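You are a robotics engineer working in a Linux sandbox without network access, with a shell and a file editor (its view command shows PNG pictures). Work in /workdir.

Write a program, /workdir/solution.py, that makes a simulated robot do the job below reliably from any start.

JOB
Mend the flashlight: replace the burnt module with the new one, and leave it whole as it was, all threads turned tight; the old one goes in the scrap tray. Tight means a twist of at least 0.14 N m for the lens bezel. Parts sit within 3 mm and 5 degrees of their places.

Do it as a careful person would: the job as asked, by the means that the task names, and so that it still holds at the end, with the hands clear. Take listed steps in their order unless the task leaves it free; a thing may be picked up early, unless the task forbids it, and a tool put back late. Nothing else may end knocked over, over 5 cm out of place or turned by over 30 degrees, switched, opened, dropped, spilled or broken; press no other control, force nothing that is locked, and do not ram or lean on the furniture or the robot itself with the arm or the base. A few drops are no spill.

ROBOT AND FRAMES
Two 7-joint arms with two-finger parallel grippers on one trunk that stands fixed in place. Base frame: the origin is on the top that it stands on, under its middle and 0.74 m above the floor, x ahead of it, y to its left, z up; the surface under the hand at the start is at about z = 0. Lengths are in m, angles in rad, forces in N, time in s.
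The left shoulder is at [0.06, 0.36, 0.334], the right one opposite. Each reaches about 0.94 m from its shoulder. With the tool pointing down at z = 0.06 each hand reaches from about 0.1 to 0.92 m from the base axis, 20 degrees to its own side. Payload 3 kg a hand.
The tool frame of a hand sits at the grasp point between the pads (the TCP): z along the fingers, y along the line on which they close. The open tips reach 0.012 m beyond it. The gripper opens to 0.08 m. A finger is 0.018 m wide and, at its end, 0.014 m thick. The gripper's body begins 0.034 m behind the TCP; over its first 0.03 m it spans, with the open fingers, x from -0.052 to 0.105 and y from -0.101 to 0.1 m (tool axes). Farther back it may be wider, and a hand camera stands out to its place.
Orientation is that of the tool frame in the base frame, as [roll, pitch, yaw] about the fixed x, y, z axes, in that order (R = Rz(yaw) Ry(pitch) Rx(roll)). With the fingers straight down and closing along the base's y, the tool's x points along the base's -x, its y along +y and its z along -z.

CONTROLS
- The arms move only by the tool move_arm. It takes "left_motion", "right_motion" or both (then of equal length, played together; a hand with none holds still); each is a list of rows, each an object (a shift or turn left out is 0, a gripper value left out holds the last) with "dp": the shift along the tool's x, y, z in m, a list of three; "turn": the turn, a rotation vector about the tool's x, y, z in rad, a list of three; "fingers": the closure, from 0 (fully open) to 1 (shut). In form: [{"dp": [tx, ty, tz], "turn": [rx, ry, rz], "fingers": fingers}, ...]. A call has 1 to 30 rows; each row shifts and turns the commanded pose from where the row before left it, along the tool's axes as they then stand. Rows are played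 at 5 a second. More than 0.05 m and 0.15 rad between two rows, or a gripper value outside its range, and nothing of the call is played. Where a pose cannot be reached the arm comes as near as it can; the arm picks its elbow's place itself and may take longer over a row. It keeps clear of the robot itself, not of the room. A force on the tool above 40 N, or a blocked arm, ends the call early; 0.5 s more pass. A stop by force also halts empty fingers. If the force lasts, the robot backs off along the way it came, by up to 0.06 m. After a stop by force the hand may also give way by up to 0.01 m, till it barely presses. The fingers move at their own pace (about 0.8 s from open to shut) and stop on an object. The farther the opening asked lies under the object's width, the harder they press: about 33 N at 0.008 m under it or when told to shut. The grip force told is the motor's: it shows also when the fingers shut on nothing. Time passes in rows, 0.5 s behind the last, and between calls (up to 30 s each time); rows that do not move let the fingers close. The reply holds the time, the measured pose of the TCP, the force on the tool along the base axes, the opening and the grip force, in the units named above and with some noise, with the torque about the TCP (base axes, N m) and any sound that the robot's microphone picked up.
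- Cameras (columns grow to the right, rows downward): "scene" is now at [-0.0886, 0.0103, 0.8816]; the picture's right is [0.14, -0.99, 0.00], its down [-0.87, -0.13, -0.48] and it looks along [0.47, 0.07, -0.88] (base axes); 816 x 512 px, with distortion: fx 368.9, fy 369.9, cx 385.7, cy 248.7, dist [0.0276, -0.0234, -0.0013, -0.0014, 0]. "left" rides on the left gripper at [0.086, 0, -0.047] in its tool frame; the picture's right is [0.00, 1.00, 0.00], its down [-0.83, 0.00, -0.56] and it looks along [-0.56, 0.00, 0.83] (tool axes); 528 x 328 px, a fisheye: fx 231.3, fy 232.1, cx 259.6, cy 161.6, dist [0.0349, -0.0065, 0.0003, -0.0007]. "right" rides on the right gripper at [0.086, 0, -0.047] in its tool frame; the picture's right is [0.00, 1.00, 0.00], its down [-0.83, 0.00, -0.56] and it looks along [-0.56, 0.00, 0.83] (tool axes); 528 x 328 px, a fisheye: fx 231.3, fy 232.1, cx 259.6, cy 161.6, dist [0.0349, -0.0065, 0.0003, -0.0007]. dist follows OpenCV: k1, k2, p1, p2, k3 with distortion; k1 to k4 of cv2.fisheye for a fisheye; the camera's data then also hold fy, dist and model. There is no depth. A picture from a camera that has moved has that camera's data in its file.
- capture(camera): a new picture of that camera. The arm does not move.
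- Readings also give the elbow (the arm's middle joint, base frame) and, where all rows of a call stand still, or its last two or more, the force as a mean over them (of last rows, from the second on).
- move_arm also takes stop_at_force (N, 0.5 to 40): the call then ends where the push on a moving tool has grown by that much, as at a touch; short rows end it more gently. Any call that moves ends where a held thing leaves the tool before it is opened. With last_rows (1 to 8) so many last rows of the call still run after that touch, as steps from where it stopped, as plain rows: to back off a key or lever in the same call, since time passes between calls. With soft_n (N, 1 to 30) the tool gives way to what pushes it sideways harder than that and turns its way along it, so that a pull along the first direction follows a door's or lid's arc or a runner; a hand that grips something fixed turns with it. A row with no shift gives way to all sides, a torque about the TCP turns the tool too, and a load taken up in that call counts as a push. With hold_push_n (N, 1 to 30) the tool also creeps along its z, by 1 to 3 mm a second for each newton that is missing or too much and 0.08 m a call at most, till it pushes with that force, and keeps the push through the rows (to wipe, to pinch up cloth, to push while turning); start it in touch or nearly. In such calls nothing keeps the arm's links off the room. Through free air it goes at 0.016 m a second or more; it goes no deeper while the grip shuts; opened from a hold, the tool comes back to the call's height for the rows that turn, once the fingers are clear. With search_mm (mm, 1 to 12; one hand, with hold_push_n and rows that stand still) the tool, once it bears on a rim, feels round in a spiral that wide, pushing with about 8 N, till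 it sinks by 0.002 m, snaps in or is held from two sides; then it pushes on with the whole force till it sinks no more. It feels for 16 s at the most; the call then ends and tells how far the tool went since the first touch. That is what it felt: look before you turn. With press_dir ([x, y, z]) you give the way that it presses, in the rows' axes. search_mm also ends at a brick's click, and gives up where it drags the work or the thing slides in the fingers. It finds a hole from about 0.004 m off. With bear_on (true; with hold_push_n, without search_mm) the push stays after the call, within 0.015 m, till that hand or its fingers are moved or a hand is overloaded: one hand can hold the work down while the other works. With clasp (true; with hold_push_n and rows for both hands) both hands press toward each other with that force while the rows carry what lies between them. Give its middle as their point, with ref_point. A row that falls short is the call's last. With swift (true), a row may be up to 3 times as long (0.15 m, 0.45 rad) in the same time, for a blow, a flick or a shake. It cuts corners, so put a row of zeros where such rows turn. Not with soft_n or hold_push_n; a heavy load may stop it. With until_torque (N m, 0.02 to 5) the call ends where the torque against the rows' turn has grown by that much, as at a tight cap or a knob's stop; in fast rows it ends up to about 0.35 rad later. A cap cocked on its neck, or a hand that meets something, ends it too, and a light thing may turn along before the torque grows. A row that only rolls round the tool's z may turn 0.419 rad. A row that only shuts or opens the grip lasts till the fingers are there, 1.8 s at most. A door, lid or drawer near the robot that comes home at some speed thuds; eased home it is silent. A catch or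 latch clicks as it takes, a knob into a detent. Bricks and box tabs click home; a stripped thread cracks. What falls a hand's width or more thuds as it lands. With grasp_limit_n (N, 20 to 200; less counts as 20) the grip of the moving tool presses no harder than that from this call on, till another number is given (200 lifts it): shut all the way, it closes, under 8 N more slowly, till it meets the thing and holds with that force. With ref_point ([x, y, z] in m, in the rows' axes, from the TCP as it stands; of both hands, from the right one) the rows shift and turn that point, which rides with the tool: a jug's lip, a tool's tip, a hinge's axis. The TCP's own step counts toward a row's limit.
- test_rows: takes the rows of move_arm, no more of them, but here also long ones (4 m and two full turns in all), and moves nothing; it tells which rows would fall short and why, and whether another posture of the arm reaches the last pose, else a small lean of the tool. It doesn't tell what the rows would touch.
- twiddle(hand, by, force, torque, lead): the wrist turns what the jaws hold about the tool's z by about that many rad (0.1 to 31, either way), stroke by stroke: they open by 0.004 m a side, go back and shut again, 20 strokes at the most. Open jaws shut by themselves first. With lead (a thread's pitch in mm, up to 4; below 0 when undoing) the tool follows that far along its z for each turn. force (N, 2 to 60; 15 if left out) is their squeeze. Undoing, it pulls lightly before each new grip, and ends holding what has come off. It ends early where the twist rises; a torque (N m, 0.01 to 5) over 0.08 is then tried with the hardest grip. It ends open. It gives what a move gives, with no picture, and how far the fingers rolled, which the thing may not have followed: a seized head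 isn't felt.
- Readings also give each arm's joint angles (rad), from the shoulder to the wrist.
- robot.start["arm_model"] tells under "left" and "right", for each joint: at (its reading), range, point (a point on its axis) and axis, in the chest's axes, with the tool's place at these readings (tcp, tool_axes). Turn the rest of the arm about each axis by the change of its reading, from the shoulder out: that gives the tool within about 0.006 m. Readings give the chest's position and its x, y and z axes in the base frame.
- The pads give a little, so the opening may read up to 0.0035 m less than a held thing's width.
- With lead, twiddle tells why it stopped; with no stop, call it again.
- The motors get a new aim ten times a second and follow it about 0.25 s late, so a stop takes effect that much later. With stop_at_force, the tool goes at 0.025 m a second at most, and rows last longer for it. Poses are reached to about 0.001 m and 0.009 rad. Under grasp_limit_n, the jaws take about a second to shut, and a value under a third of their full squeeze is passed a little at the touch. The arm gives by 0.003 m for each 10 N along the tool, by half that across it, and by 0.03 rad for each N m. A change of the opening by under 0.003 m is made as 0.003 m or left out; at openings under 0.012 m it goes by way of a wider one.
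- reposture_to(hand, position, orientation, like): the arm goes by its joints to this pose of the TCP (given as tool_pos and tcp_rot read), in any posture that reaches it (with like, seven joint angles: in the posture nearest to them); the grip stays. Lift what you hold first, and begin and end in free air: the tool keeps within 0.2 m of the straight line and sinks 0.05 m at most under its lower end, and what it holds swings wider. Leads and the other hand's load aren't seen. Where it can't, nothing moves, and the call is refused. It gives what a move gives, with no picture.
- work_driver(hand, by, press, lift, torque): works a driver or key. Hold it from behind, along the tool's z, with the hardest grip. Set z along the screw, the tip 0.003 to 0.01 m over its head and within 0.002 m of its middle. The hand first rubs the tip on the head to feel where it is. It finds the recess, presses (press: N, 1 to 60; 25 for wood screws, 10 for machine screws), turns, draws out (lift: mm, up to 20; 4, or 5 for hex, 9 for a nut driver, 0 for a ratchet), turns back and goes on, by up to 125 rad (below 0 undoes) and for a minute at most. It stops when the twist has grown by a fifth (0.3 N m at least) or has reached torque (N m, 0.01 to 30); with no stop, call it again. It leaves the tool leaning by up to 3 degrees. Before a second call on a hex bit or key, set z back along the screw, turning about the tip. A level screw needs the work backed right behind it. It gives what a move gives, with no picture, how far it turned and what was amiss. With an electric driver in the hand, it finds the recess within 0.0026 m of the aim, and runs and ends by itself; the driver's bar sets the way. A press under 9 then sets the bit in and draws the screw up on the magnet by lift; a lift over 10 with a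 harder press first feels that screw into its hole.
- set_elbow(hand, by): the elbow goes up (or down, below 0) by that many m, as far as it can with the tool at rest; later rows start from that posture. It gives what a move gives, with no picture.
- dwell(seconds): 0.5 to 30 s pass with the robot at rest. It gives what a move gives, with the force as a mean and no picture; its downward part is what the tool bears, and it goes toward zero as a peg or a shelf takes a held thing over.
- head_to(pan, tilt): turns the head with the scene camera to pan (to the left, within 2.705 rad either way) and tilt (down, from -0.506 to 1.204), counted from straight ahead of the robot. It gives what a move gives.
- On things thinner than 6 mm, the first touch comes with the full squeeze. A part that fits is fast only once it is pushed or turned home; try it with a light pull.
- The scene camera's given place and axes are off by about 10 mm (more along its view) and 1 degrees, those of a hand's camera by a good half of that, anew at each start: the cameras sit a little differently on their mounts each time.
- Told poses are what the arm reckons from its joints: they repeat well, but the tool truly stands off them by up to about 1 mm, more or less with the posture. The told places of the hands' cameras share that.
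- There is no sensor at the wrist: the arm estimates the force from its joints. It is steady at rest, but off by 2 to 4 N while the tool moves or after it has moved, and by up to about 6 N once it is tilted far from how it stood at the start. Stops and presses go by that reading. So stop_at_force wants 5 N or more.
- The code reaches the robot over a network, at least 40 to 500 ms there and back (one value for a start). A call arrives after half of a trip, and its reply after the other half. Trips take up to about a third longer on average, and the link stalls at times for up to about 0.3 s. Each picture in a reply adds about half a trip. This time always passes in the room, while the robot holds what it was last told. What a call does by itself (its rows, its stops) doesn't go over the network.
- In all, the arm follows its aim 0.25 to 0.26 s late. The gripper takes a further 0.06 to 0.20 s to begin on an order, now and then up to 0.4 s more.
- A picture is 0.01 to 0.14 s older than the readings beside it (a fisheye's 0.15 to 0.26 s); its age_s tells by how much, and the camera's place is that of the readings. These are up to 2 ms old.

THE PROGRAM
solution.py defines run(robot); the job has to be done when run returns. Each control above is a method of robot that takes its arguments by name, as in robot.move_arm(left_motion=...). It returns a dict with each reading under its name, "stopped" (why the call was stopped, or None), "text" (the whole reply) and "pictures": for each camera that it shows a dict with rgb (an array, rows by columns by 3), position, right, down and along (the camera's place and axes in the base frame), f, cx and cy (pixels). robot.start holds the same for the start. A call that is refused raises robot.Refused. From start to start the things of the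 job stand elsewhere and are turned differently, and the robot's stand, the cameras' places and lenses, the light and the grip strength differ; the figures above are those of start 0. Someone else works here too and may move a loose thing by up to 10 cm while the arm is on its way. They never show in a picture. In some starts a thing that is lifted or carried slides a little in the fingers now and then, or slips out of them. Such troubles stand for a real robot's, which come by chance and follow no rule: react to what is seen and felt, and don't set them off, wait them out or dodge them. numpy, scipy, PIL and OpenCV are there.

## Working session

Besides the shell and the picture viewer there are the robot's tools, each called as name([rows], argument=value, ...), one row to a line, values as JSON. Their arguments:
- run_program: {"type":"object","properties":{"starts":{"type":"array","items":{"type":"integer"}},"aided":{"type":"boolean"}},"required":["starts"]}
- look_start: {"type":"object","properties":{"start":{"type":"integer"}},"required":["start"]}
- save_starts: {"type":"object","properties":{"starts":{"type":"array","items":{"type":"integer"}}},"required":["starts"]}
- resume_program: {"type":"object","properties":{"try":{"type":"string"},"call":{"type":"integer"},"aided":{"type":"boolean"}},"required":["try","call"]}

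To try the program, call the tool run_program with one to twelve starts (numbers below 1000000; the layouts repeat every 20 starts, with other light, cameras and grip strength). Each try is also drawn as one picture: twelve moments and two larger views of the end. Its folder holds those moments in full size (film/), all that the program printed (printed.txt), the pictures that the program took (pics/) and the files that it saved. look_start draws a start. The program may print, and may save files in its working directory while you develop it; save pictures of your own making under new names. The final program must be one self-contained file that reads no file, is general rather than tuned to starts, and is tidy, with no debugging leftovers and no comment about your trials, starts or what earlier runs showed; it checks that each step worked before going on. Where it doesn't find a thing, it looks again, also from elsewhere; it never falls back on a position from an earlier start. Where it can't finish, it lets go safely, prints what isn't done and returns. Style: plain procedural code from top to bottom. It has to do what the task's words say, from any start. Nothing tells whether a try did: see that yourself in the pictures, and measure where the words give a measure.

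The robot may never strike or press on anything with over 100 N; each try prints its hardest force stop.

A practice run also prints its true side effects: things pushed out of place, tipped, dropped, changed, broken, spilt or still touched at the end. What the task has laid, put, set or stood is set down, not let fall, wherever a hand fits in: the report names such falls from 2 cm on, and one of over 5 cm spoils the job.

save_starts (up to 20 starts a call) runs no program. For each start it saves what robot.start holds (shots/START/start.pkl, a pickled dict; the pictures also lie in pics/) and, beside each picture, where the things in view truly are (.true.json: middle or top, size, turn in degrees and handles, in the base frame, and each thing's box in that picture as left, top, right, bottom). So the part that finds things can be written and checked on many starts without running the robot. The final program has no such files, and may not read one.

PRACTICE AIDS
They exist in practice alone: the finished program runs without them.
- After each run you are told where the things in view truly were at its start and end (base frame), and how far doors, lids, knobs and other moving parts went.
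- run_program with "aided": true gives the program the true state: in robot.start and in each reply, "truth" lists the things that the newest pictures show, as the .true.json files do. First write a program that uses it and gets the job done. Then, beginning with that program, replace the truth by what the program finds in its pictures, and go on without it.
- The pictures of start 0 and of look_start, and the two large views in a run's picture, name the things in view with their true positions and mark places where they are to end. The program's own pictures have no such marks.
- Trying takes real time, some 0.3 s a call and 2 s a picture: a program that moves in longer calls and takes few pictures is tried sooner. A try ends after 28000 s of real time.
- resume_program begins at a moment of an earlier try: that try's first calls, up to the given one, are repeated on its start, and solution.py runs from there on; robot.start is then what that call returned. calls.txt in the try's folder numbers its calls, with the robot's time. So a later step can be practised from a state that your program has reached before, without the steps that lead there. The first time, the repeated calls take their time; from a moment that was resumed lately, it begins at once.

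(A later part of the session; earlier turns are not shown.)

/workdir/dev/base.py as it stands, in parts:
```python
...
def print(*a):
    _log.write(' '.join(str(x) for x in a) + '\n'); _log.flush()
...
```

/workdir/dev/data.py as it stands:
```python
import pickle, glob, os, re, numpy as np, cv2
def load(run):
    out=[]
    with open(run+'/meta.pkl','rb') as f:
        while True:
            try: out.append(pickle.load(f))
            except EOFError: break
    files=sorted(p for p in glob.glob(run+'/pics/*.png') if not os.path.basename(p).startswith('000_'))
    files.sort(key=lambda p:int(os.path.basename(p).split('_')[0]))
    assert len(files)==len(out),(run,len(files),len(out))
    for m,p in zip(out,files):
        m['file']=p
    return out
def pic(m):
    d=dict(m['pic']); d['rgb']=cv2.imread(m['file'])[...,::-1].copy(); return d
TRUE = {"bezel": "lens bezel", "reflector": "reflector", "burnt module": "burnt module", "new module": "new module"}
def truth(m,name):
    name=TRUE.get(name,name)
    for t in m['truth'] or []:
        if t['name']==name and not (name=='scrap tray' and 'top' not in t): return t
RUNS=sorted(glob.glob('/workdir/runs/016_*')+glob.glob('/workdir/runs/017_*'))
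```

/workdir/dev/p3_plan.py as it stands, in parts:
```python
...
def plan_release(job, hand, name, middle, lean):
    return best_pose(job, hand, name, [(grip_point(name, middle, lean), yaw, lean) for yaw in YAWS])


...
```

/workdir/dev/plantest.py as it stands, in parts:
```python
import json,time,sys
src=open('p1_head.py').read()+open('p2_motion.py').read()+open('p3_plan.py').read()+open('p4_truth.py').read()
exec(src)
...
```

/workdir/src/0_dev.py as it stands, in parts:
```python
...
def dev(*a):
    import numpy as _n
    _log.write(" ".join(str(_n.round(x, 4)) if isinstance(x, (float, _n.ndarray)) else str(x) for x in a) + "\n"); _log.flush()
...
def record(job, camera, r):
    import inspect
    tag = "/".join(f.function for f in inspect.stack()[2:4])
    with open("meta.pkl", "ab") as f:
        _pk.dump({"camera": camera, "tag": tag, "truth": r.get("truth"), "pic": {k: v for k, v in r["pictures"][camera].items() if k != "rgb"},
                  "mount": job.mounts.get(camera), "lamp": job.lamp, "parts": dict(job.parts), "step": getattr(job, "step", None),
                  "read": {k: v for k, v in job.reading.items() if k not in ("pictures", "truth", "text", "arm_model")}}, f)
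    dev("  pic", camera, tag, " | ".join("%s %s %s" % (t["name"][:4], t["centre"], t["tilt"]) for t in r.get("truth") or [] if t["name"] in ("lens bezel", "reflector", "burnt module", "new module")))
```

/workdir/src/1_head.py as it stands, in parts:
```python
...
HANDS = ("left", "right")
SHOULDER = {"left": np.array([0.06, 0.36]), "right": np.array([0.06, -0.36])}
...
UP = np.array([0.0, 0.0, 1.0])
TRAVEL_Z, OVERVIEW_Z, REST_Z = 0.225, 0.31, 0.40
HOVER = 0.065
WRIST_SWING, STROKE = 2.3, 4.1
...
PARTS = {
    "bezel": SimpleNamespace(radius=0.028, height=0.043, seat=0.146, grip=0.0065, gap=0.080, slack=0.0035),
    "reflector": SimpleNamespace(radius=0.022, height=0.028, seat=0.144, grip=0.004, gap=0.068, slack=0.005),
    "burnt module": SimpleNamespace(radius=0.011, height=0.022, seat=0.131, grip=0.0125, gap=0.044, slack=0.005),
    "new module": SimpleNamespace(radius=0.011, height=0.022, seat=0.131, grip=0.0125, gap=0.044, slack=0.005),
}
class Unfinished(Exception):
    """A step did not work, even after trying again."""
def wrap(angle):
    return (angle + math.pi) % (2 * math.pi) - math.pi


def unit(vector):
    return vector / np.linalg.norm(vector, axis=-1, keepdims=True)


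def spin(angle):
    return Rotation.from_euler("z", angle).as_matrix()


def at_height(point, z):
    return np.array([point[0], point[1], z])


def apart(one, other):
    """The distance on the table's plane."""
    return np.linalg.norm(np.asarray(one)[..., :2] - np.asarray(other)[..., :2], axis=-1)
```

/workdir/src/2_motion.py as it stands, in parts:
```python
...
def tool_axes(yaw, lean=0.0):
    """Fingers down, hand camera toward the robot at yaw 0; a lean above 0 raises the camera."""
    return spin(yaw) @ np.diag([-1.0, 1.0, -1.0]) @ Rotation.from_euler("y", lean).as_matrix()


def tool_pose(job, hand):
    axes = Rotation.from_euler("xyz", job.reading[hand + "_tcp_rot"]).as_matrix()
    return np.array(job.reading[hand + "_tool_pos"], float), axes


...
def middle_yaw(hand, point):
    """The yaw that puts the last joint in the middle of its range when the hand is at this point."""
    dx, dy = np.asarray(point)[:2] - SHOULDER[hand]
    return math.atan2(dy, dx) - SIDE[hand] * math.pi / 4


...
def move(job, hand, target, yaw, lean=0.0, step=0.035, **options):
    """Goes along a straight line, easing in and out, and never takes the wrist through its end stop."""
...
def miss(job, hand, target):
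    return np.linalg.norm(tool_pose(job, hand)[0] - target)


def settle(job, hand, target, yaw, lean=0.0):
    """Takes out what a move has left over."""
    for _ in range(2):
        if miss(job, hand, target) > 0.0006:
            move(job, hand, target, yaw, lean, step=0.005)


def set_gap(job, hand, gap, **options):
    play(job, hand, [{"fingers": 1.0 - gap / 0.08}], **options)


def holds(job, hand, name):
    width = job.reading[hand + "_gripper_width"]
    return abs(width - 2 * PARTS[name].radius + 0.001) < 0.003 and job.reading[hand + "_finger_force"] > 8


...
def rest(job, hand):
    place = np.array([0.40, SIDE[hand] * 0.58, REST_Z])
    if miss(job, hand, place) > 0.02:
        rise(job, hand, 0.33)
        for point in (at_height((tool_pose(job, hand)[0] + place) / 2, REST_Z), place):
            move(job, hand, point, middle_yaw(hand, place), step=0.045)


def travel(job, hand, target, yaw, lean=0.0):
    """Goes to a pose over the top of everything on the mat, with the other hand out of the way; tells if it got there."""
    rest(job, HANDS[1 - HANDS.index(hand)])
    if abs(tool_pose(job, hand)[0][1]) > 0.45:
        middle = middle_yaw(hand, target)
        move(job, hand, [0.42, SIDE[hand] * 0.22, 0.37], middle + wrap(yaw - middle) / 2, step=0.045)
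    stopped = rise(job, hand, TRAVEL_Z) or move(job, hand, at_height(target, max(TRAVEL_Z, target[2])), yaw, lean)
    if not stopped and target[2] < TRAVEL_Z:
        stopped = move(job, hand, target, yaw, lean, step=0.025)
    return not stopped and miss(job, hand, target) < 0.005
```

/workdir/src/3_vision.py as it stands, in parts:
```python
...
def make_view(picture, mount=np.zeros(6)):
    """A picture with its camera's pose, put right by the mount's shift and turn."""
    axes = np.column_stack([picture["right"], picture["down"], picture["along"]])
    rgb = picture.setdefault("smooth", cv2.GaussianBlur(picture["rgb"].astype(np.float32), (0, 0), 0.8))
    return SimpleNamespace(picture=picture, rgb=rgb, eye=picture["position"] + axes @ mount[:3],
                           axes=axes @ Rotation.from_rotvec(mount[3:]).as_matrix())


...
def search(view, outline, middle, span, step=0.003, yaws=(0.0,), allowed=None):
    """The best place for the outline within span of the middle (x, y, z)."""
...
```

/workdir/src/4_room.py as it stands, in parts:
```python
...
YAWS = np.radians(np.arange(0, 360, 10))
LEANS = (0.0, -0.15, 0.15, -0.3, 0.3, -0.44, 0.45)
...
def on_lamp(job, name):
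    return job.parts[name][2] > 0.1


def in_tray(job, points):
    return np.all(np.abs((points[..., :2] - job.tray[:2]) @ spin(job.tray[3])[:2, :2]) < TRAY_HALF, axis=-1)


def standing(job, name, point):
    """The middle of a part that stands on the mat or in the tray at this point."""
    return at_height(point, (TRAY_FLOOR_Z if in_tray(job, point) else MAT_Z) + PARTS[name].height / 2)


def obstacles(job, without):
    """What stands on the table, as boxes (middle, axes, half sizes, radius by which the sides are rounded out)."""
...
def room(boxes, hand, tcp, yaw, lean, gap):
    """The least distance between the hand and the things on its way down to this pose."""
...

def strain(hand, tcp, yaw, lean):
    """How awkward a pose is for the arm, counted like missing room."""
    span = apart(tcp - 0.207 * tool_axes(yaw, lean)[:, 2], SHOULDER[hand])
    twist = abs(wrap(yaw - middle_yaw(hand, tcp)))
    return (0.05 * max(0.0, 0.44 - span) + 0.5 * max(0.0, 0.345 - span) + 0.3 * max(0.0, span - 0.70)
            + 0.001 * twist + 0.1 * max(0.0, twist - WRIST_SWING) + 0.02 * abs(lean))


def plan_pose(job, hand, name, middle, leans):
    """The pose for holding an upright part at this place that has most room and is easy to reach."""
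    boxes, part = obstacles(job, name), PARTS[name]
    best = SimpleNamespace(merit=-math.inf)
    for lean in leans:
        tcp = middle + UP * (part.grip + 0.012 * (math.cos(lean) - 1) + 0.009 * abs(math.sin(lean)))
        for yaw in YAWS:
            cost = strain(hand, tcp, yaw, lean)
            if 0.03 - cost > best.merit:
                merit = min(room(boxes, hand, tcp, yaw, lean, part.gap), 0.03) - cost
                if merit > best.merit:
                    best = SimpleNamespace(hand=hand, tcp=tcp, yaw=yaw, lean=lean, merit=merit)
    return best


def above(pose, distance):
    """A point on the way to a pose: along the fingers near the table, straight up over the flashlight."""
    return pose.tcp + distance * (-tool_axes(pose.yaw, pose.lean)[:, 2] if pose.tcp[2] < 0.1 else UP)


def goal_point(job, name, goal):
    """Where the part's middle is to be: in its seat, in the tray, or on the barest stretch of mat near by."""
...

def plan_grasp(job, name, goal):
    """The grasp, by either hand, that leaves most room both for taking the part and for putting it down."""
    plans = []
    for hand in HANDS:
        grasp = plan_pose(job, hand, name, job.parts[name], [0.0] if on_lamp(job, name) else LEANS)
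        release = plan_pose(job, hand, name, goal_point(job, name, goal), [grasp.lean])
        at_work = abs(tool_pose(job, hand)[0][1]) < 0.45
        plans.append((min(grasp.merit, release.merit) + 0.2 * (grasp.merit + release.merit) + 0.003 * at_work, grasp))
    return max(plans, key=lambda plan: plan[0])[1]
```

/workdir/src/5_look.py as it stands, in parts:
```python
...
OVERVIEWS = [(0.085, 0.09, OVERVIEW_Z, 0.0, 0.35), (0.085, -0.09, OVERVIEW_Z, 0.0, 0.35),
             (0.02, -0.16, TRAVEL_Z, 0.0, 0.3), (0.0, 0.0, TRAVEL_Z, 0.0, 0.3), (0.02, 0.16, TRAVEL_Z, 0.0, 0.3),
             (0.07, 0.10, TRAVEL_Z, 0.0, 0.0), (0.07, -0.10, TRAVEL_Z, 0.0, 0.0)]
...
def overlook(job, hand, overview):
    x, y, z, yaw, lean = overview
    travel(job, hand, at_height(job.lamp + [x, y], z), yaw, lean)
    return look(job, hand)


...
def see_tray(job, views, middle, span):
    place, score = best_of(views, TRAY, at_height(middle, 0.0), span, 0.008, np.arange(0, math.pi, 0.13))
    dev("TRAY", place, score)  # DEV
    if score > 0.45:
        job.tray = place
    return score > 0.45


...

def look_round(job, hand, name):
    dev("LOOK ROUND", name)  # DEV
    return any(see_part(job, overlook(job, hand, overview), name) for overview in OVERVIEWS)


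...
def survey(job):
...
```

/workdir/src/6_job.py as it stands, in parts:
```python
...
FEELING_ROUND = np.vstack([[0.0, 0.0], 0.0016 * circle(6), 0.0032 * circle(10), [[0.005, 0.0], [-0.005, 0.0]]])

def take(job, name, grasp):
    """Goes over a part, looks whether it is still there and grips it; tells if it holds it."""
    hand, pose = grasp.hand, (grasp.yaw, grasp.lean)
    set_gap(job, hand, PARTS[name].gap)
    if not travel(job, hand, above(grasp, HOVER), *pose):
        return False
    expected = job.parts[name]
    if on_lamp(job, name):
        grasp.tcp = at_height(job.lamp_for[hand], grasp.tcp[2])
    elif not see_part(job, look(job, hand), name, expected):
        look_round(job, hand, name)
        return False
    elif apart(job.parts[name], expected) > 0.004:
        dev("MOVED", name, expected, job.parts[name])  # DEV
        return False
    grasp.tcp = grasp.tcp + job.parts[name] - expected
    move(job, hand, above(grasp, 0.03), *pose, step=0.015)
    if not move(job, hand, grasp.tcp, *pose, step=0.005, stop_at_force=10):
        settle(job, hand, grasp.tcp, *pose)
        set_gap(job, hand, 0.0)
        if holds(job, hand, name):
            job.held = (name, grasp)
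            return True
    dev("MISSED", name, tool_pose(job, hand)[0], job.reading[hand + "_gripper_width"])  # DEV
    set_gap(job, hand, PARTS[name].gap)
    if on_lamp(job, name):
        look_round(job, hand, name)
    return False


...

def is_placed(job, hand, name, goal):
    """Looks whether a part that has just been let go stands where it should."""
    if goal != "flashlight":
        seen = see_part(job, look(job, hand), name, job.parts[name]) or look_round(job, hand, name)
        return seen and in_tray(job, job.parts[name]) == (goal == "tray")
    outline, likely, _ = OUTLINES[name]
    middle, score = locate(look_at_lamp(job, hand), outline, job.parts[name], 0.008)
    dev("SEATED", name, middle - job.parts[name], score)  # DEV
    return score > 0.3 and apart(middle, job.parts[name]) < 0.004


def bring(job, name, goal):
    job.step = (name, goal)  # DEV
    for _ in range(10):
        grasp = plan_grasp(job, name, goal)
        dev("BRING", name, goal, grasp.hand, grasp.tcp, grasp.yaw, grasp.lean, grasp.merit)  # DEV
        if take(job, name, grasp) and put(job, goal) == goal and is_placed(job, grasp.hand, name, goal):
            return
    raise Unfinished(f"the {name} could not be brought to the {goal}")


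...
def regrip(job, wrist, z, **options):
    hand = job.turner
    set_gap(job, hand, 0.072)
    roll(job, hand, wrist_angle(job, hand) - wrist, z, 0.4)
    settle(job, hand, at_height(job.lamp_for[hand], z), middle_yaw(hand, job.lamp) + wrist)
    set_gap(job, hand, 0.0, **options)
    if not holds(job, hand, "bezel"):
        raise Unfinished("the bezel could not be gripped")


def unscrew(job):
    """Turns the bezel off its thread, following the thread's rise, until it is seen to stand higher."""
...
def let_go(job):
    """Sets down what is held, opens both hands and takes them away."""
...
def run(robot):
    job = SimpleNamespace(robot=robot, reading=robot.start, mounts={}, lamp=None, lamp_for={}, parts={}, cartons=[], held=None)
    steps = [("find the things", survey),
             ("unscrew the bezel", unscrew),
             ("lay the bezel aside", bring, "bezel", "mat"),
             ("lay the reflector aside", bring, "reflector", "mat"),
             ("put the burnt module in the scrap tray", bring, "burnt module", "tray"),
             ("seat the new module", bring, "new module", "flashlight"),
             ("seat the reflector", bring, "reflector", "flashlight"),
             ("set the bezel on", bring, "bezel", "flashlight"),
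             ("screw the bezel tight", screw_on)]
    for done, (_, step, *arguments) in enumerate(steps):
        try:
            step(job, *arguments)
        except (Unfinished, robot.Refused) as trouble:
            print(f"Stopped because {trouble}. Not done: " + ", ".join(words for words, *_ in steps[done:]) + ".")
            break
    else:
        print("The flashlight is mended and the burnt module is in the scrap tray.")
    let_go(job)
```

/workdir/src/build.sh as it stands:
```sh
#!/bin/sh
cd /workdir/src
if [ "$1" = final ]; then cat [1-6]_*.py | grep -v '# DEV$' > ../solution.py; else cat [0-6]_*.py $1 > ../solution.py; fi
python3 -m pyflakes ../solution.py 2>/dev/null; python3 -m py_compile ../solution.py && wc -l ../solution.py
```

View /workdir/my/s1.png

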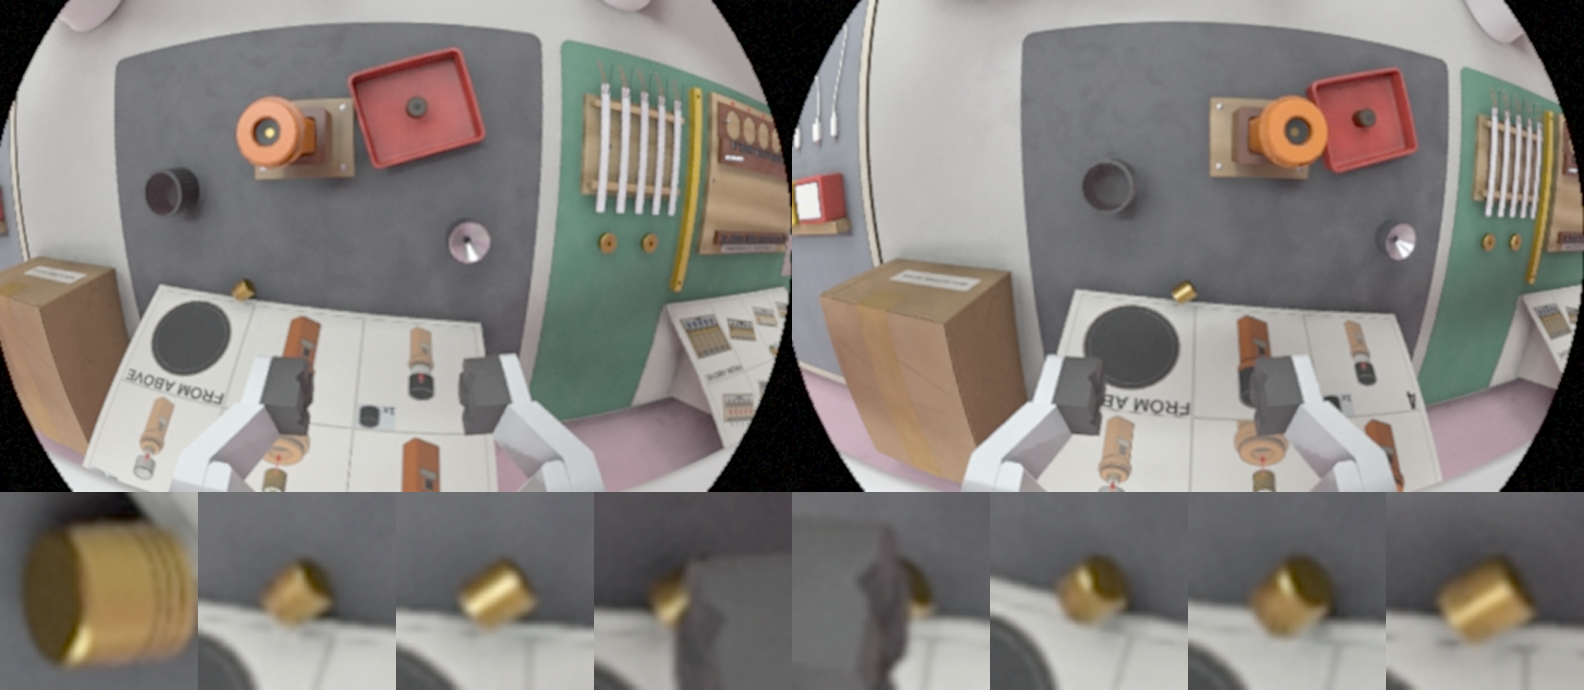

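```bash
cd /workdir/dev; cat > kin.py <<'EOF'
from lib2 import *
import pickle
st=pickle.load(open('/workdir/shots/3/start.pkl','rb'))
AM=st['arm_model']
def fk(hand,q):
    m=AM[hand]; p=np.array(m['tcp'],float); R=np.array(m['tool_axes'],float).T
    for j,a in list(zip(m['joints'],q))[::-1]:
        T=Rotation.from_rotvec(np.array(j['axis'])*(a-j['at'])).as_matrix()
        p=T@(p-j['point'])+j['point']; R=T@R
    return p+[0,0,0.334],R
if __name__=='__main__':
    print(AM['left'])
EOF
python3 kin.py; grep -h "   mv" ../runs/019*/log.txt | python3 -c "
import sys,re,numpy as np
Q={'l':[],'r':[]}
for l in sys.stdin: Q[l.split()[1]].append(eval(re.search(r' q (\[.*?\])',l).group(1)))
for h in Q: print(h,np.min(Q[h],0),np.max(Q[h],0))"
```

```text
{'at': [0.20647, -0.01484, 0.11292, 2.09021, 0.00157, 1.06587, 0.3187], 'range': [[-2.86234, 2.86234], [-1.72788, 1.72788], [-2.86234, 2.86234], [0.10472, 3.03687], [-2.86234, 2.86234], [-0.57596, 3.12414], [-3.64774, 2.07694]], 'point': [[0.06, 0.36, 0.0], [0.06, 0.36, 0.0], [0.0554, 0.361, 0.316], [0.1337, 0.3351, 0.3172], [0.4908, 0.2172, 0.2037], [0.4908, 0.2172, 0.2037], [0.5744, 0.1896, 0.0968]], 'axis': [[0.0, 0.0, -1.0], [0.205, 0.9788, 0.0], [0.0145, -0.003, -0.9999], [0.314, 0.9494, 0.0017], [-0.8313, 0.2741, 0.4836], [0.3133, 0.9497, 0.0003], [-0.0003, -0.0002, 1.0]], 'slides': [False, False, False, False, False, False, False], 'tcp': [0.5744, 0.1896, -0.0032], 'tool_axes': [[-1.0, -0.0001, -0.0003], [-0.0001, 1.0, 0.0002], [0.0003, 0.0002, -1.0]]}
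l [-2.2 -1.  -1.9  1.3 -0.9  0.  -3. ] [2.7 1.3 2.5 3.  0.7 1.8 2.1]
r [-2.2 -0.9 -0.8  1.5 -1.4 -0.1 -3. ] [1.4 1.3 2.5 2.9 2.  1.8 1.8]
```

```bash
cd /workdir/dev; cat > kin.py <<'EOF'
from lib2 import *
import pickle
st=pickle.load(open('/workdir/shots/3/start.pkl','rb'))
AM={h:{k:np.array(v,float) for k,v in m.items()} for h,m in st['arm_model'].items() if h in HANDS}
def fk(hand,q):
    m=AM[hand]; p=m['tcp'].copy(); R=m['tool_axes'].T
    Ts=Rotation.from_rotvec(m['axis']*(q-m['at'])[:,None]).as_matrix()
    for k in range(6,-1,-1):
        p=Ts[k]@(p-m['point'][k])+m['point'][k]; R=Ts[k]@R
    return p+[0,0,0.334],R
def ik(hand,tcp,R,q0):
    m=AM[hand]
    def res(q):
        p,A=fk(hand,q); return np.concatenate([100*(p-tcp),10*Rotation.from_matrix(A.T@R).as_rotvec(),0.03*(q-q0)])
    s=least_squares(res,np.clip(q0,m['range'][:,0]+0.03,m['range'][:,1]-0.03),bounds=(m['range'][:,0]+0.02,m['range'][:,1]-0.02),max_nfev=40)
    return s.x,np.linalg.norm(s.fun[:6])
if __name__=='__main__':
    for tcp in ([0.25,0.2,0.02],[0.3,0.1,0.02],[0.42,0.1,0.02],[0.35,-0.18,0.02],[0.48,-0.22,0.02]):
        tcp=np.array(tcp); print(tcp,'span',apart(tcp,SHOULDER['left']).round(2)); mid=middle_yaw('left',tcp)
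        for lean in (-0.5,0.5,0.8):
            line=''
            for w in np.arange(-2.4,2.5,0.6):
                q=np.array([0.5,0.3,0.2,2.4,0,0.5,-0.785+w])
                for l in (0,lean/2,lean): q,e=ik('left',tcp,tool_axes(mid+w,l),q)
                line+=' %s(%4.1f %4.1f %4.1f|%2.0f)'%('ok' if e<0.1 else 'XX',q[4],q[5],q[6],1e3*strain('left',tcp,mid+w,lean))
            print(lean,line)
EOF
python3 kin.py
```

```text
[0.25 0.2  0.02] span 0.25
-0.5  ok(-0.6  0.7 -2.8|27) ok(-0.6  0.6 -2.3|21) ok(-0.9  0.5 -1.8|39) ok(-2.0 -0.3 -0.2|68) ok(-2.7  0.2  0.9|99) ok(-2.8  0.6  1.5|122) XX(-2.5  0.9  2.1|116) XX(-0.6 -0.1  2.1|89) ok( 0.3  0.1  1.9|68)
0.5  ok(-2.8  0.6 -1.3|135) ok(-2.5  0.6 -0.2|112) ok(-1.9  0.6 -0.1|81) ok(-1.3  0.6 -0.0|49) ok(-0.9  0.7  0.1|25) ok(-0.6  0.7  0.3|15) ok(-0.5  0.6  0.7|18) ok(-0.5  0.4  1.0|34) ok(-0.9  0.1  1.7|72)
0.8  XX(-2.8  0.7  1.5|168) ok(-2.4  0.9  0.2|132) ok(-1.7  0.9  0.0|84) ok(-1.2  1.0  0.0|39) ok(-0.7  1.0  0.1|20) ok(-0.5  1.1  0.3|19) ok(-0.2  0.9  0.4|20) ok(-0.3  0.7  0.8|22) ok(-0.7  0.4  1.3|67)
[0.3  0.1  0.02] span 0.35
-0.5  ok(-0.1  0.8 -3.1|22) ok( 0.1  0.7 -2.8|12) ok( 0.2  0.4 -2.4|13) ok(-0.4  0.1 -1.5|15) ok(-0.7 -0.5 -0.6|44) XX(-0.0 -0.6 -0.4|64) XX( 0.0 -0.6  0.8|59) ok( 0.3 -0.3  1.2|34) ok(-0.1  0.2  2.1|26)
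0.5  XX(-0.0 -0.6 -3.2|77) XX( 0.0 -0.6 -2.1|55) ok(-0.4 -0.1 -1.2|26) ok(-0.8  0.5 -0.4|13) ok(-0.4  0.7 -0.3|11) ok(-0.2  0.8 -0.0|11) ok( 0.1  0.7  0.3|11) ok( 0.2  0.5  0.6|13) ok(-0.1  0.2  1.3|26)
0.8  XX(-0.0 -0.6 -3.6|110) XX( 0.0 -0.6 -1.5|80) ok( 0.3 -0.0 -1.4|34) ok(-0.9  0.8 -0.3|18) ok(-0.4  1.0 -0.2|16) ok(-0.1  1.1 -0.1|17) ok( 0.1  1.1  0.2|17) ok( 0.3  0.9  0.5|18) ok( 0.0  0.4  1.0|32)
[0.42 0.1  0.02] span 0.44
-0.5  ok(-0.1  0.9 -3.1|22) ok( 0.2  0.8 -2.8|12) ok( 0.3  0.6 -2.5|11) ok( 0.1  0.2 -1.8|11) ok(-0.4 -0.3 -0.9|13) XX(-0.0 -0.6 -0.3|15) ok( 0.2 -0.5  0.5|15) ok( 0.0 -0.1  1.4|14) ok(-0.2  0.4  2.1|22)
0.5  XX(-0.0 -0.6 -3.2|27) ok( 0.1 -0.4 -2.4|16) ok(-0.2  0.0 -1.5|12) ok(-0.6  0.5 -0.7|11) ok(-0.3  0.8 -0.4|10) ok(-0.1  0.9 -0.1|11) ok( 0.1  0.9  0.3|11) ok( 0.3  0.7  0.6|12) ok( 0.2  0.3  1.1|22)
0.8  XX(-0.0 -0.6 -3.4|60) XX( 0.0 -0.6 -1.7|32) ok(-0.7  0.1 -0.8|19) ok(-0.7  0.8 -0.5|17) ok(-0.4  1.1 -0.3|16) ok(-0.1  1.3 -0.1|17) ok( 0.1  1.3  0.2|17) ok( 0.4  1.0  0.5|18) ok( 0.4  0.5  0.8|28)
[ 0.35 -0.18  0.02] span 0.61
-0.5  ok(-0.2  1.3 -3.1|26) ok(-0.0  1.2 -2.6|12) ok( 0.1  0.9 -2.2|11) ok( 0.0  0.5 -1.7|11) ok(-0.2  0.0 -0.9|10) ok(-0.3 -0.3 -0.0|11) ok(-0.5 -0.2  1.1|11) ok(-0.8  0.3  1.9|12) ok(-0.3  0.7  2.1|22)
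0.5  ok(-0.2 -0.3 -3.0|22) ok(-1.2  0.0 -1.3|12) ok(-0.7  0.4 -1.2|11) ok(-0.6  0.8 -0.8|11) ok(-0.4  1.1 -0.5|10) ok(-0.2  1.3 -0.0|14) ok(-0.1  1.2  0.4|13) ok( 0.0  1.0  0.9|12) ok( 0.1  0.6  1.3|22)
0.8  XX(-0.0 -0.6 -3.3|28) ok(-0.4 -0.4 -1.6|18) ok(-1.0  0.5 -0.8|17) ok(-0.7  1.1 -0.7|17) ok(-0.4  1.5 -0.5|24) ok(-0.2  1.8 -0.1|34) ok(-0.0  1.7  0.4|33) ok( 0.1  1.3  0.8|19) ok( 0.3  0.7  1.1|28)
[ 0.48 -0.22  0.02] span 0.72
-0.5  XX( 0.0  1.6 -3.2|57) XX( 0.0  1.6 -2.6|42) ok( 0.1  1.2 -2.2|30) ok( 0.1  0.7 -1.7|12) ok(-0.0  0.2 -1.0|10) ok(-0.2 -0.0 -0.1|11) ok(-0.6  0.1  1.1|11) ok(-0.5  0.5  1.6|12) ok(-0.4  0.9  2.0|31)
0.5  ok(-0.2 -0.0 -3.0|22) ok(-0.5  0.1 -2.0|12) ok(-0.5  0.6 -1.4|11) ok(-0.4  1.0 -1.0|23) ok(-0.3  1.5 -0.6|37) XX( 0.0  1.6 -0.2|45) XX( 0.0  1.6  0.4|44) ok( 0.1  1.3  0.9|34) ok( 0.1  0.8  1.3|28)
0.8  ok(-0.1 -0.5 -3.1|28) ok(-1.5  0.1 -0.8|18) ok(-0.7  0.6 -1.1|17) ok(-0.5  1.3 -0.9|34) XX(-0.0  1.7 -0.7|54) XX( 0.0  1.7 -0.2|65) XX( 0.0  1.7  0.4|63) XX( 0.0  1.6  0.9|49) ok( 0.3  1.0  1.1|36)
```

```bash
cd /workdir/src && cp -r ../src ../src_v1 && python3 - <<'EOF'
import re
def sub(path, old, new, count=1):
    s=open(path).read(); assert old in s,(path,old); open(path,'w').write(s.replace(old,new,count))
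def cut(path, start, end, new):
    s=open(path).read(); a=s.index(start); b=s.index(end,a) if end else len(s); open(path,'w').write(s[:a]+new+s[b:])
sub('2_motion.py','''def holds(job, hand, name):
    width = job.reading[hand + "_gripper_width"]
    return abs(width - 2 * PARTS[name].radius + 0.001) < 0.003 and job.reading[hand + "_finger_force"] > 8
''','''def holds(job, hand, width):
    return abs(job.reading[hand + "_gripper_width"] - width + 0.001) < 0.003 and job.reading[hand + "_finger_force"] > 8
''')
cut('4_room.py','def strain(','def above(','''def strain(hand, tcp, yaw, lean):
    """How awkward a pose is for the arm, counted like missing room."""
    reach, span = apart(tcp, SHOULDER[hand]), apart(tcp - 0.207 * tool_axes(yaw, lean)[:, 2], SHOULDER[hand])
    twist = abs(wrap(yaw - middle_yaw(hand, tcp)))
    return (0.05 * max(0.0, 0.44 - span) + 0.5 * max(0.0, 0.345 - span) + 0.3 * max(0.0, span - 0.70)
            + 1.5 * max(0.0, 0.71 * reach + 0.046 - span) + 0.001 * twist + 0.1 * max(0.0, twist - WRIST_SWING) + 0.02 * abs(lean))


def pose(hand, tcp, yaw, lean, bonus=0.0, **more):
    return SimpleNamespace(hand=hand, tcp=tcp, yaw=yaw, lean=lean, merit=bonus - strain(hand, tcp, yaw, lean), **more)


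def roomiest(job, name, poses):
    """The pose round this part that has most room and is easy to reach."""
    boxes, best = obstacles(job, name), None
    for one in sorted(poses, key=lambda one: -one.merit):
        if best and one.merit + 0.03 < best.merit:
            break
        one.merit += min(0.03, room(boxes, one.hand, one.tcp, one.yaw, one.lean, PARTS[name].gap))
        best = one if not best or one.merit > best.merit else best
    return best


''')
cut('4_room.py','def plan_grasp(',None,'''def plan_release(job, grasp, middle):
    """The pose that sets the part down round this middle; a part that is held aslant bears on its rim, higher up."""
    part = PARTS[grasp.name]
    upright = min(1.0, abs((tool_axes(0.0, grasp.last_lean) @ grasp.top)[2]))
    middle = middle + UP * (part.height / 2 * (upright - 1) + part.radius * math.sqrt(1 - upright ** 2))
    return roomiest(job, grasp.name, [pose(grasp.hand, middle - tool_axes(yaw, grasp.last_lean) @ grasp.inside, yaw, grasp.last_lean)
                                      for yaw in YAWS])


def grasp_of(job, name, hand, tcp, yaw, lean, last_lean, bonus=0.0):
    """A pose for taking a part, with the part's middle and top in the tool's axes and the lean to set it down with."""
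    axes = tool_axes(yaw, lean)
    top = axes.T @ job.tops[name]
    return pose(hand, tcp, yaw, lean, bonus, name=name, last_lean=last_lean, inside=axes.T @ (job.parts[name] - tcp), top=top,
                width=PARTS[name].height if abs(top[1]) > 0.7 else 2 * PARTS[name].radius)


def plan_grasp(job, name, goal):
    """The grasp on an upright part, by either hand, that leaves most room both for taking it and for putting it down."""
    plans = []
    for hand in HANDS:
        grasps = []
        for lean in [0.0] if on_lamp(job, name) else LEANS:
            tcp = job.parts[name] + UP * (PARTS[name].grip + 0.012 * (math.cos(lean) - 1) + 0.009 * abs(math.sin(lean)))
            grasps += [grasp_of(job, name, hand, tcp, yaw, lean, lean) for yaw in YAWS]
        grasp = roomiest(job, name, grasps)
        merits = grasp.merit, plan_release(job, grasp, goal_point(job, name, goal)).merit
        at_work = abs(tool_pose(job, hand)[0][1]) < 0.45
        plans.append((min(merits) + 0.2 * sum(merits) + 0.003 * at_work, grasp))
    return max(plans, key=lambda plan: plan[0])[1]


def plan_righting(job, name):
    """The grasp on a fallen part with which leaning the hand over turns it a quarter of the way up.
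    Where there is no room for that, it is one that just takes the part out into the open."""
    top = job.tops[name]
    lying = abs(top[2]) < 0.5
    grasps = []
    for hand in HANDS:
        for yaw in math.atan2(top[1], top[0]) + math.pi / 2 * np.arange(4) if lying else YAWS:
            for lean in (*LEANS, 0.65, 0.8):
                axes = tool_axes(yaw, lean)
                rise, last_lean = max(((tool_axes(yaw, last) @ axes.T @ top)[2], last) for last in (-0.5, 0.8))
                tips = rise > (0.88 if lying else -0.35)
                grasps.append(grasp_of(job, name, hand, job.parts[name] - 0.008 * axes[:, 2], yaw, lean,
                                       last_lean if tips else 0.0, 0.045 * tips))
    return roomiest(job, name, grasps)


''')
cut('6_job.py','def take(','def is_placed(','''def take(job, grasp):
    """Goes over a part, looks whether it is still there and grips it; tells if it holds it."""
    name, hand, angles = grasp.name, grasp.hand, (grasp.yaw, grasp.lean)
    set_gap(job, hand, PARTS[name].gap)
    if not travel(job, hand, above(grasp, HOVER), *angles):
        dev("AWAY", name, tool_pose(job, hand)[0], above(grasp, HOVER))  # DEV
        return False
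    expected = job.parts[name]
    if on_lamp(job, name):
        grasp.tcp = at_height(job.lamp_for[hand], grasp.tcp[2])
    elif upright(job, name) and not see_part(job, look(job, hand), name, expected):
        look_round(job, hand, name)
        return False
    elif apart(job.parts[name], expected) > 0.004:
        dev("MOVED", name, expected, job.parts[name])  # DEV
        return False
    grasp.tcp = grasp.tcp + job.parts[name] - expected
    move(job, hand, above(grasp, 0.04), *angles, step=0.015)
    if not move(job, hand, grasp.tcp, *angles, step=0.005, stop_at_force=10):
        settle(job, hand, grasp.tcp, *angles)
        set_gap(job, hand, 0.0)
        if holds(job, hand, grasp.width):
            job.held = grasp
            return True
    dev("MISSED", name, tool_pose(job, hand)[0], job.reading[hand + "_gripper_width"])  # DEV
    set_gap(job, hand, PARTS[name].gap)
    if on_lamp(job, name) or not upright(job, name):
        look_round(job, hand, name)
    return False


def lower(job, release, shifts, slack):
    """Lowers the held part until it bears, and feels its way in by these shifts if it bears too high."""
    hand, angles, width = release.hand, (release.yaw, release.lean), job.held.width
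    clear = 0.03
    for shift in shifts:
        tcp = release.tcp + spin(release.yaw)[:, :2] @ shift
        move(job, hand, tcp + clear * UP, *angles, step=0.005)
        settle(job, hand, tcp + clear * UP, *angles)
        if not holds(job, hand, width):
            return False
        move(job, hand, tcp - slack * UP, *angles, step=0.003, stop_at_force=7)
        left = tool_pose(job, hand)[0][2] - tcp[2]
        dev("DOWN", job.held.name, shift, left)  # DEV
        if left < slack or not holds(job, hand, width):
            return holds(job, hand, width)
        clear = left + 0.002
        move(job, hand, tcp + clear * UP, *angles, step=0.005)
    return False


def put(job, goal):
    """Carries the held part to its goal and sets it down there, or on the mat if it won't go in; tells where it went."""
    grasp = job.held
    name, hand = grasp.name, grasp.hand
    job.lamp = job.lamp_for[hand]
    for _ in range(6):
        target = goal_point(job, name, goal)
        release = plan_release(job, grasp, target)
        angles = (release.yaw, release.lean)
        dev("PUT", name, goal, release.tcp, angles, release.merit)  # DEV
        if goal == "tray" and travel(job, hand, above(release, 0.12), *angles):
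            if not see_tray(job, [look(job, hand)], target, 0.15):
                any(see_tray(job, [overlook(job, hand, overview)], job.lamp, 0.28) for overview in OVERVIEWS[:2])
            if apart(job.tray, target) > 0.01:
                continue
        arrived = holds(job, hand, grasp.width) and travel(job, hand, release.tcp + 0.045 * UP, *angles)
        down = arrived and (lower(job, release, FEELING_ROUND, PARTS[name].slack) if goal == "flashlight"
                            else lower(job, release, FEELING_ROUND[:1], 0.008))
        if down or not holds(job, hand, grasp.width):
            position, axes = tool_pose(job, hand)
            over_lamp = apart(position, job.lamp) < 0.02
            job.parts[name] = at_height(job.lamp, PARTS[name].seat) if over_lamp else standing(job, name, position + axes @ grasp.inside)
            job.tops[name], job.held = UP, None
            job.released_top = axes @ grasp.top  # DEV
            if not down: dev("LOST", name, position)  # DEV
            set_gap(job, hand, PARTS[name].gap if down else 0.08)
            if down:
                move(job, hand, above(release, HOVER), *angles, step=0.02)
            return goal if down else None
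        if goal == "mat":
            job.bare[apart(job.mat, target) < 0.07] = -1.0
        elif arrived and goal == "flashlight":
            goal = "mat"
    raise Unfinished(f"the {name} could not be set down")


''')
cut('6_job.py','        grasp = plan_grasp(','    raise Unfinished(f"the {name} could not be brought','''        fallen = not upright(job, name)
        grasp = plan_righting(job, name) if fallen else plan_grasp(job, name, goal)
        dev("BRING", name, goal, grasp.hand, grasp.tcp, grasp.yaw, grasp.lean, grasp.merit)  # DEV
        if take(job, grasp) and put(job, "mat" if fallen else goal) == goal and is_placed(job, grasp.hand, name, goal):
            return
''')
sub('6_job.py','holds(job, hand, "bezel")','holds(job, hand, 2 * PARTS["bezel"].radius)')
sub('6_job.py','parts={}, cartons','parts={}, tops=dict.fromkeys(PARTS, UP), cartons')
sub('4_room.py','def in_tray(','''def upright(job, name):
    return job.tops[name][2] > 0.5


def in_tray(''')
sub('2_motion.py','''    rest(job, HANDS[1 - HANDS.index(hand)])
    if abs''','''    rest(job, HANDS[1 - HANDS.index(hand)])
    if apart(tool_pose(job, hand)[0], target) < 0.012 and np.allclose(tool_pose(job, hand)[1], tool_axes(yaw, lean), atol=0.05):
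        return not move(job, hand, target, yaw, lean, step=0.025) and miss(job, hand, target) < 0.005
    if abs''')
sub('5_look.py','def look_round(','''def views_round(job, name, point):
    """Close views of a place on the mat from three sides."""
    hand = min(HANDS, key=lambda hand: abs(apart(point, SHOULDER[hand]) - 0.52))
    boxes, views = obstacles(job, name), []
    set_gap(job, hand, 0.08)
    for wrist in (-2.0, 0.0, 2.0):
        yaw = middle_yaw(hand, point) + wrist
        z = next((z for z in (0.10, 0.15) if room(boxes, hand, at_height(point, z), yaw, 0.0, 0.08) > 0.015), TRAVEL_Z)
        travel(job, hand, at_height(point, z), yaw)
        views.append(look(job, hand))
    return views


def look_round(''')
sub('0_dev.py','"parts": dict(job.parts),','"parts": dict(job.parts), "tops": dict(job.tops), "state": {k: getattr(job, k, None) for k in ("tray", "leaflet", "cartons", "holder_yaw")},')
EOF
cat > x_topple.py <<'EOF'


_look = look
def look(job, camera):
    reply = job.robot.capture(camera=camera)
    record(job, camera, reply)
    job.truth = reply["truth"]
    return make_view(reply["pictures"][camera], job.mounts.get(camera, np.zeros(6)))
def true_of(job, name):
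    return next((t for t in job.truth if t["name"] == {"bezel": "lens bezel"}.get(name, name)), None)
def see_part(job, view, name, expected=None):
    t = true_of(job, name)
    if t: job.parts[name] = np.array(t["centre"])
    return bool(t)
def run(robot):
    job = SimpleNamespace(robot=robot, reading=robot.start, mounts={}, lamp=None, lamp_for={}, parts={}, tops=dict.fromkeys(PARTS, UP), cartons=[], held=None)
    survey(job); unscrew(job)
    for name in ("bezel", "reflector", "burnt module"):
        bring(job, name, "mat")
    rng = np.random.default_rng()
    for name in PARTS:
        top = UP
        for k in range(4):
            job.step = (name, "turn")
            job.tops[name] = -top if k < 2 else top
            grasp = plan_righting(job, name)
            dev("RIGHT", name, k, grasp.hand, grasp.tcp, grasp.yaw, grasp.lean, grasp.last_lean, grasp.merit)
            if not take(job, grasp):
                break
            job.bare = job.bare + rng.normal(0, 0.004, job.bare.shape)
            if not put(job, "mat"):
                break
            t = job.released_top * (-1 if k < 2 else 1)
            top = np.sign(t[2]) * UP if abs(t[2]) > 0.7 else unit(t * [1, 1, 0])
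            job.tops[name] = top
            job.step = (name, "data")
            see_part(job, look(job, grasp.hand), name)
            dev("TURNED_TO", name, t, true_of(job, name))
            for ov in OVERVIEWS[:2]:
                see_part(job, overlook(job, grasp.hand, ov), name)
            if k < 3 or name == "burnt module":
                views_round(job, name, job.parts[name] + rng.normal(0, 0.003, 3))
    let_go(job)
EOF
./build.sh x_topple.py
```

```text
969 ../solution.py
```

run_program(starts=[8], aided=true)

```text
start 8: the program crashed; ended at 247 s after 128 calls; force stops 0; side effects: none; picture: runs/020_start8/film.png
truly, at the start (base frame, m): new module middle [0.326, -0.158, 0.013], turned 73.0 degrees; reflector middle [0.325, -0.03, 0.144], turned -90.0 degrees; lens bezel middle [0.325, -0.03, 0.142], turned -90.0 degrees; scrap tray top [0.321, 0.148, 0.006], turned -89.0 degrees; brass thumb nut middle [0.44, 0.34, 0.009], turned -90.0 degrees; carton of reflectors middle [0.59, -0.435, 0.075], turned -94.0 degrees; brass thumb nut middle [0.44, 0.415, 0.009], turned -90.0 degrees; flashlight leaflet middle [0.565, -0.046, 0.135], turned -91.0 degrees; short led strip middle [0.309, 0.312, 0.027], turned 180.0 degrees; short led strip middle [0.309, 0.343, 0.027], turned 180.0 degrees; short led strip middle [0.309, 0.374, 0.027], turned 180.0 degrees; short led strip middle [0.309, 0.405, 0.027], turned 180.0 degrees; scrap tray middle [0.321, 0.148, 0.016], turned -89.0 degrees; short led strip middle [0.309, 0.436, 0.027], turned 180.0 degrees; pressure bar middle [0.365, 0.492, 0.009], turned 0.0 degrees
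truly, at the end (base frame, m): new module middle [0.326, -0.158, 0.013], turned 73.0 degrees; reflector middle [0.325, -0.029, 0.144], turned -89.0 degrees; lens bezel middle [-0.043, -0.088, 0.028], turned -28.0 degrees; scrap tray top [0.321, 0.148, 0.006], turned -89.0 degrees; flashlight middle [0.325, -0.03, 0.071], turned -89.0 degrees; red work lamp middle [0.365, -0.67, 0.028], turned -90.0 degrees; carton of reflectors middle [0.59, -0.435, 0.075], turned -94.0 degrees; yellow work lamp middle [0.365, -0.775, 0.028], turned -90.0 degrees; scrap tray middle [0.321, 0.148, 0.016], turned -89.0 degrees
Traceback (most recent call last):
  File "solution.py", line 945, in run
    bring(job, name, "mat")
    ~~~~~^^^^^^^^^^^^^^^^^^
  File "solution.py", line 808, in bring
    raise Unfinished(f"the {name} could not be brought to the {goal}")
<run_path>.Unfinished: the bezel could not be brought to the mat
```

```bash
cd /workdir/runs/020_start8; sed -n '/RISEN/,$p' log.txt | cut -c1-250 | head -40
```

```text
RISEN 0.1415 0.0042
BRING bezel mat left [ 0.3245 -0.0313  0.1525] 4.5379 0.0 0.0285
   mv l 189.6 [0.325, -0.0314, 0.2097] F [-0.5, -0.2, -1.3] Mz 0.21 w 0.0797 q [0.7, -0.0, 0.2, 2.5, 0.0, 0.7, -0.8]  
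   mv l 190.6 [0.3247, -0.0312, 0.218] F [0.3, 0.0, -0.2] Mz 0.01 w 0.0797 q [0.7, -0.1, 0.2, 2.5, 0.0, 0.7, -0.8]  
   mv l 191.9 [0.3244, -0.0307, 0.1923] F [0.1, 0.1, -0.9] Mz 0.11 w 0.0797 q [0.7, -0.0, 0.3, 2.5, 0.0, 0.7, -0.8]  
   mv l 194.8 [0.3238, -0.0316, 0.1519] F [0.5, -0.1, -0.2] Mz 0.11 w 0.0797 q [0.7, 0.1, 0.2, 2.5, -0.0, 0.6, -0.7]  
   mv l 195.9 [0.325, -0.0312, 0.1534] F [0.3, 0.0, 0.4] Mz 0.01 w 0.0797 q [0.7, 0.1, 0.3, 2.5, -0.0, 0.6, -0.8]  
   mv l 197.1 [0.3246, -0.0314, 0.1522] F [0.4, -0.1, 0.4] Mz 0.0 w 0.0797 q [0.7, 0.1, 0.2, 2.5, -0.0, 0.6, -0.7]  
   mv l 199.1 [0.3247, -0.0315, 0.1523] F [0.6, -0.6, 0.4] Mz 0.0 w 0.0556 q [0.7, 0.1, 0.2, 2.5, -0.0, 0.6, -0.7]  
PUT bezel mat [ 0.3945 -0.2213  0.03  ] (np.float64(5.759586531581287), 0.0) 0.0287
   mv l 201.1 [0.3236, -0.0311, 0.2246] F [-0.2, -0.4, -1.5] Mz 0.12 w 0.0559 q [0.7, -0.1, 0.3, 2.5, 0.0, 0.8, -0.8]  
   mv l 204.0 [0.3795, -0.1814, 0.2253] F [-0.1, -0.6, -0.6] Mz 0.07 w 0.0 q [0.9, 0.4, 0.1, 1.9, -0.0, 0.9, 0.3] STOP stopped in row 10 (left hand): the held thing left the tool; the commanded pose is now the NOTE ['heard: thud']
LOST bezel [ 0.3795 -0.1814  0.2253]
   mv l 205.9 [0.3796, -0.1814, 0.2252] F [-0.1, -0.6, -0.3] Mz 0.07 w 0.08 q [0.9, 0.4, 0.1, 1.9, -0.0, 0.9, 0.3]  
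BRING bezel mat left [ 0.3795 -0.1814  0.0312] 5.5851 0.15 0.0259
   mv l 207.4 [0.3796, -0.1814, 0.2252] F [0.1, -0.5, -0.6] Mz 0.07 w 0.08 q [0.9, 0.4, 0.1, 1.9, -0.0, 0.9, 0.3]  
   mv l 209.3 [0.3867, -0.1872, 0.2255] F [-1.0, -0.2, -0.7] Mz 0.04 w 0.08 q [0.9, 0.5, 0.1, 1.7, -0.0, 1.1, 0.3]  
   mv l 211.8 [0.3872, -0.1879, 0.0959] F [0.3, -0.7, 0.7] Mz 0.09 w 0.08 q [0.9, 0.7, 0.1, 1.7, -0.0, 0.9, 0.3]  
  pic left take/bring new  [0.326, -0.158, 0.013] 0 | refl [0.325, -0.029, 0.144] 0 | lens [-0.043, -0.088, 0.028] 90 | burn [0.325, -0.03, 0.131] 0
MOVED bezel [ 0.3795 -0.1814  0.0235] [-0.043 -0.088  0.028]
BRING bezel mat left [-0.043  -0.088   0.0345] 3.6652 0.0 0.03
   mv l 213.7 [0.3871, -0.1878, 0.0954] F [0.2, -0.3, 0.5] Mz 0.14 w 0.08 q [0.9, 0.7, 0.1, 1.7, -0.0, 0.9, 0.3]  
   mv l 216.2 [0.3871, -0.1872, 0.2255] F [-0.2, -0.8, -0.1] Mz -0.01 w 0.08 q [0.9, 0.5, 0.1, 1.7, -0.0, 1.1, 0.3]  
   mv l 221.7 [0.0155, -0.1019, 0.2269] F [-1.0, 0.3, 0.5] Mz 0.13 w 0.08 q [-0.0, 0.6, 1.7, 2.4, -0.7, 1.0, -0.2]  NOTE ["left hand out of reach, approached as far as the arm can: row 17 (row 17: the arm would meet the robot's body; short by 0.011 m
   mv l 222.8 [0.0152, -0.1019, 0.2254] F [-1.0, 0.3, 0.3] Mz 0.19 w 0.08 q [-0.0, 0.6, 1.7, 2.4, -0.7, 1.0, -0.2]  NOTE ["left hand out of reach, approached as far as the arm can: row 1 (row 1: the arm would meet the robot's body; short by 0.006 m a
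AWAY bezel [ 0.0152 -0.1019  0.2254] [-0.043  -0.088   0.0995]
BRING bezel mat left [-0.043  -0.088   0.0345] 3.6652 0.0 0.03
   mv l 224.1 [0.0152, -0.1019, 0.2255] F [-1.1, 0.3, 0.4] Mz 0.19 w 0.08 q [-0.0, 0.6, 1.7, 2.4, -0.7, 1.0, -0.2]  
   mv l 225.1 [0.0152, -0.1019, 0.2255] F [-1.1, 0.2, 0.4] Mz 0.19 w 0.08 q [-0.0, 0.6, 1.7, 2.4, -0.7, 1.0, -0.2]  NOTE ["left hand out of reach, approached as far as the arm can: row 1 (row 1: the arm would meet the robot's body; short by 0.006 m a
   mv l 226.3 [0.0152, -0.1019, 0.2255] F [-1.4, 0.2, 0.3] Mz 0.19 w 0.08 q [-0.0, 0.6, 1.7, 2.4, -0.7, 1.0, -0.2]  NOTE ["left hand out of reach, approached as far as the arm can: row 1 (row 1: the arm would meet the robot's body; short by 0.007 m a
AWAY bezel [ 0.0152 -0.1019  0.2255] [-0.043  -0.088   0.0995]
BRING bezel mat left [-0.043  -0.088   0.0345] 3.6652 0.0 0.03
   mv l 227.5 [0.0152, -0.1019, 0.2255] F [-1.1, 0.5, 0.1] Mz 0.19 w 0.08 q [-0.0, 0.6, 1.7, 2.4, -0.7, 1.0, -0.2]  
   mv l 228.6 [0.0152, -0.1019, 0.2255] F [-1.0, 0.3, 0.1] Mz 0.2 w 0.08 q [-0.0, 0.6, 1.7, 2.4, -0.7, 1.0, -0.2]  NOTE ["left hand out of reach, approached as far as the arm can: row 1 (row 1: the arm would meet the robot's body; short by 0.006 m an
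   mv l 229.7 [0.0152, -0.1019, 0.2255] F [-1.1, 0.1, 0.3] Mz 0.2 w 0.08 q [-0.0, 0.6, 1.7, 2.4, -0.7, 1.0, -0.2]  NOTE ["left hand out of reach, approached as far as the arm can: row 1 (row 1: the arm would meet the robot's body; short by 0.007 m an
AWAY bezel [ 0.0152 -0.1019  0.2255] [-0.043  -0.088   0.0995]
BRING bezel mat left [-0.043  -0.088   0.0345] 3.6652 0.0 0.03
   mv l 231.0 [0.0152, -0.1019, 0.2255] F [-1.1, 0.2, 0.2] Mz 0.19 w 0.08 q [-0.0, 0.6, 1.7, 2.4, -0.7, 1.0, -0.2]  
   mv l 232.1 [0.0152, -0.1019, 0.2255] F [-0.9, 0.4, 0.2] Mz 0.19 w 0.08 q [-0.0, 0.6, 1.7, 2.4, -0.7, 1.0, -0.2]  NOTE ["left hand out of reach, approached as far as the arm can: row 1 (row 1: the arm would meet the robot's body; short by 0.006 m a
   mv l 233.2 [0.0152, -0.1019, 0.2255] F [-1.1, 0.3, 0.2] Mz 0.19 w 0.08 q [-0.0, 0.6, 1.7, 2.4, -0.7, 1.0, -0.2]  NOTE ["left hand out of reach, approached as far as the arm can: row 1 (row 1: the arm would meet the robot's body; short by 0.007 m a
```

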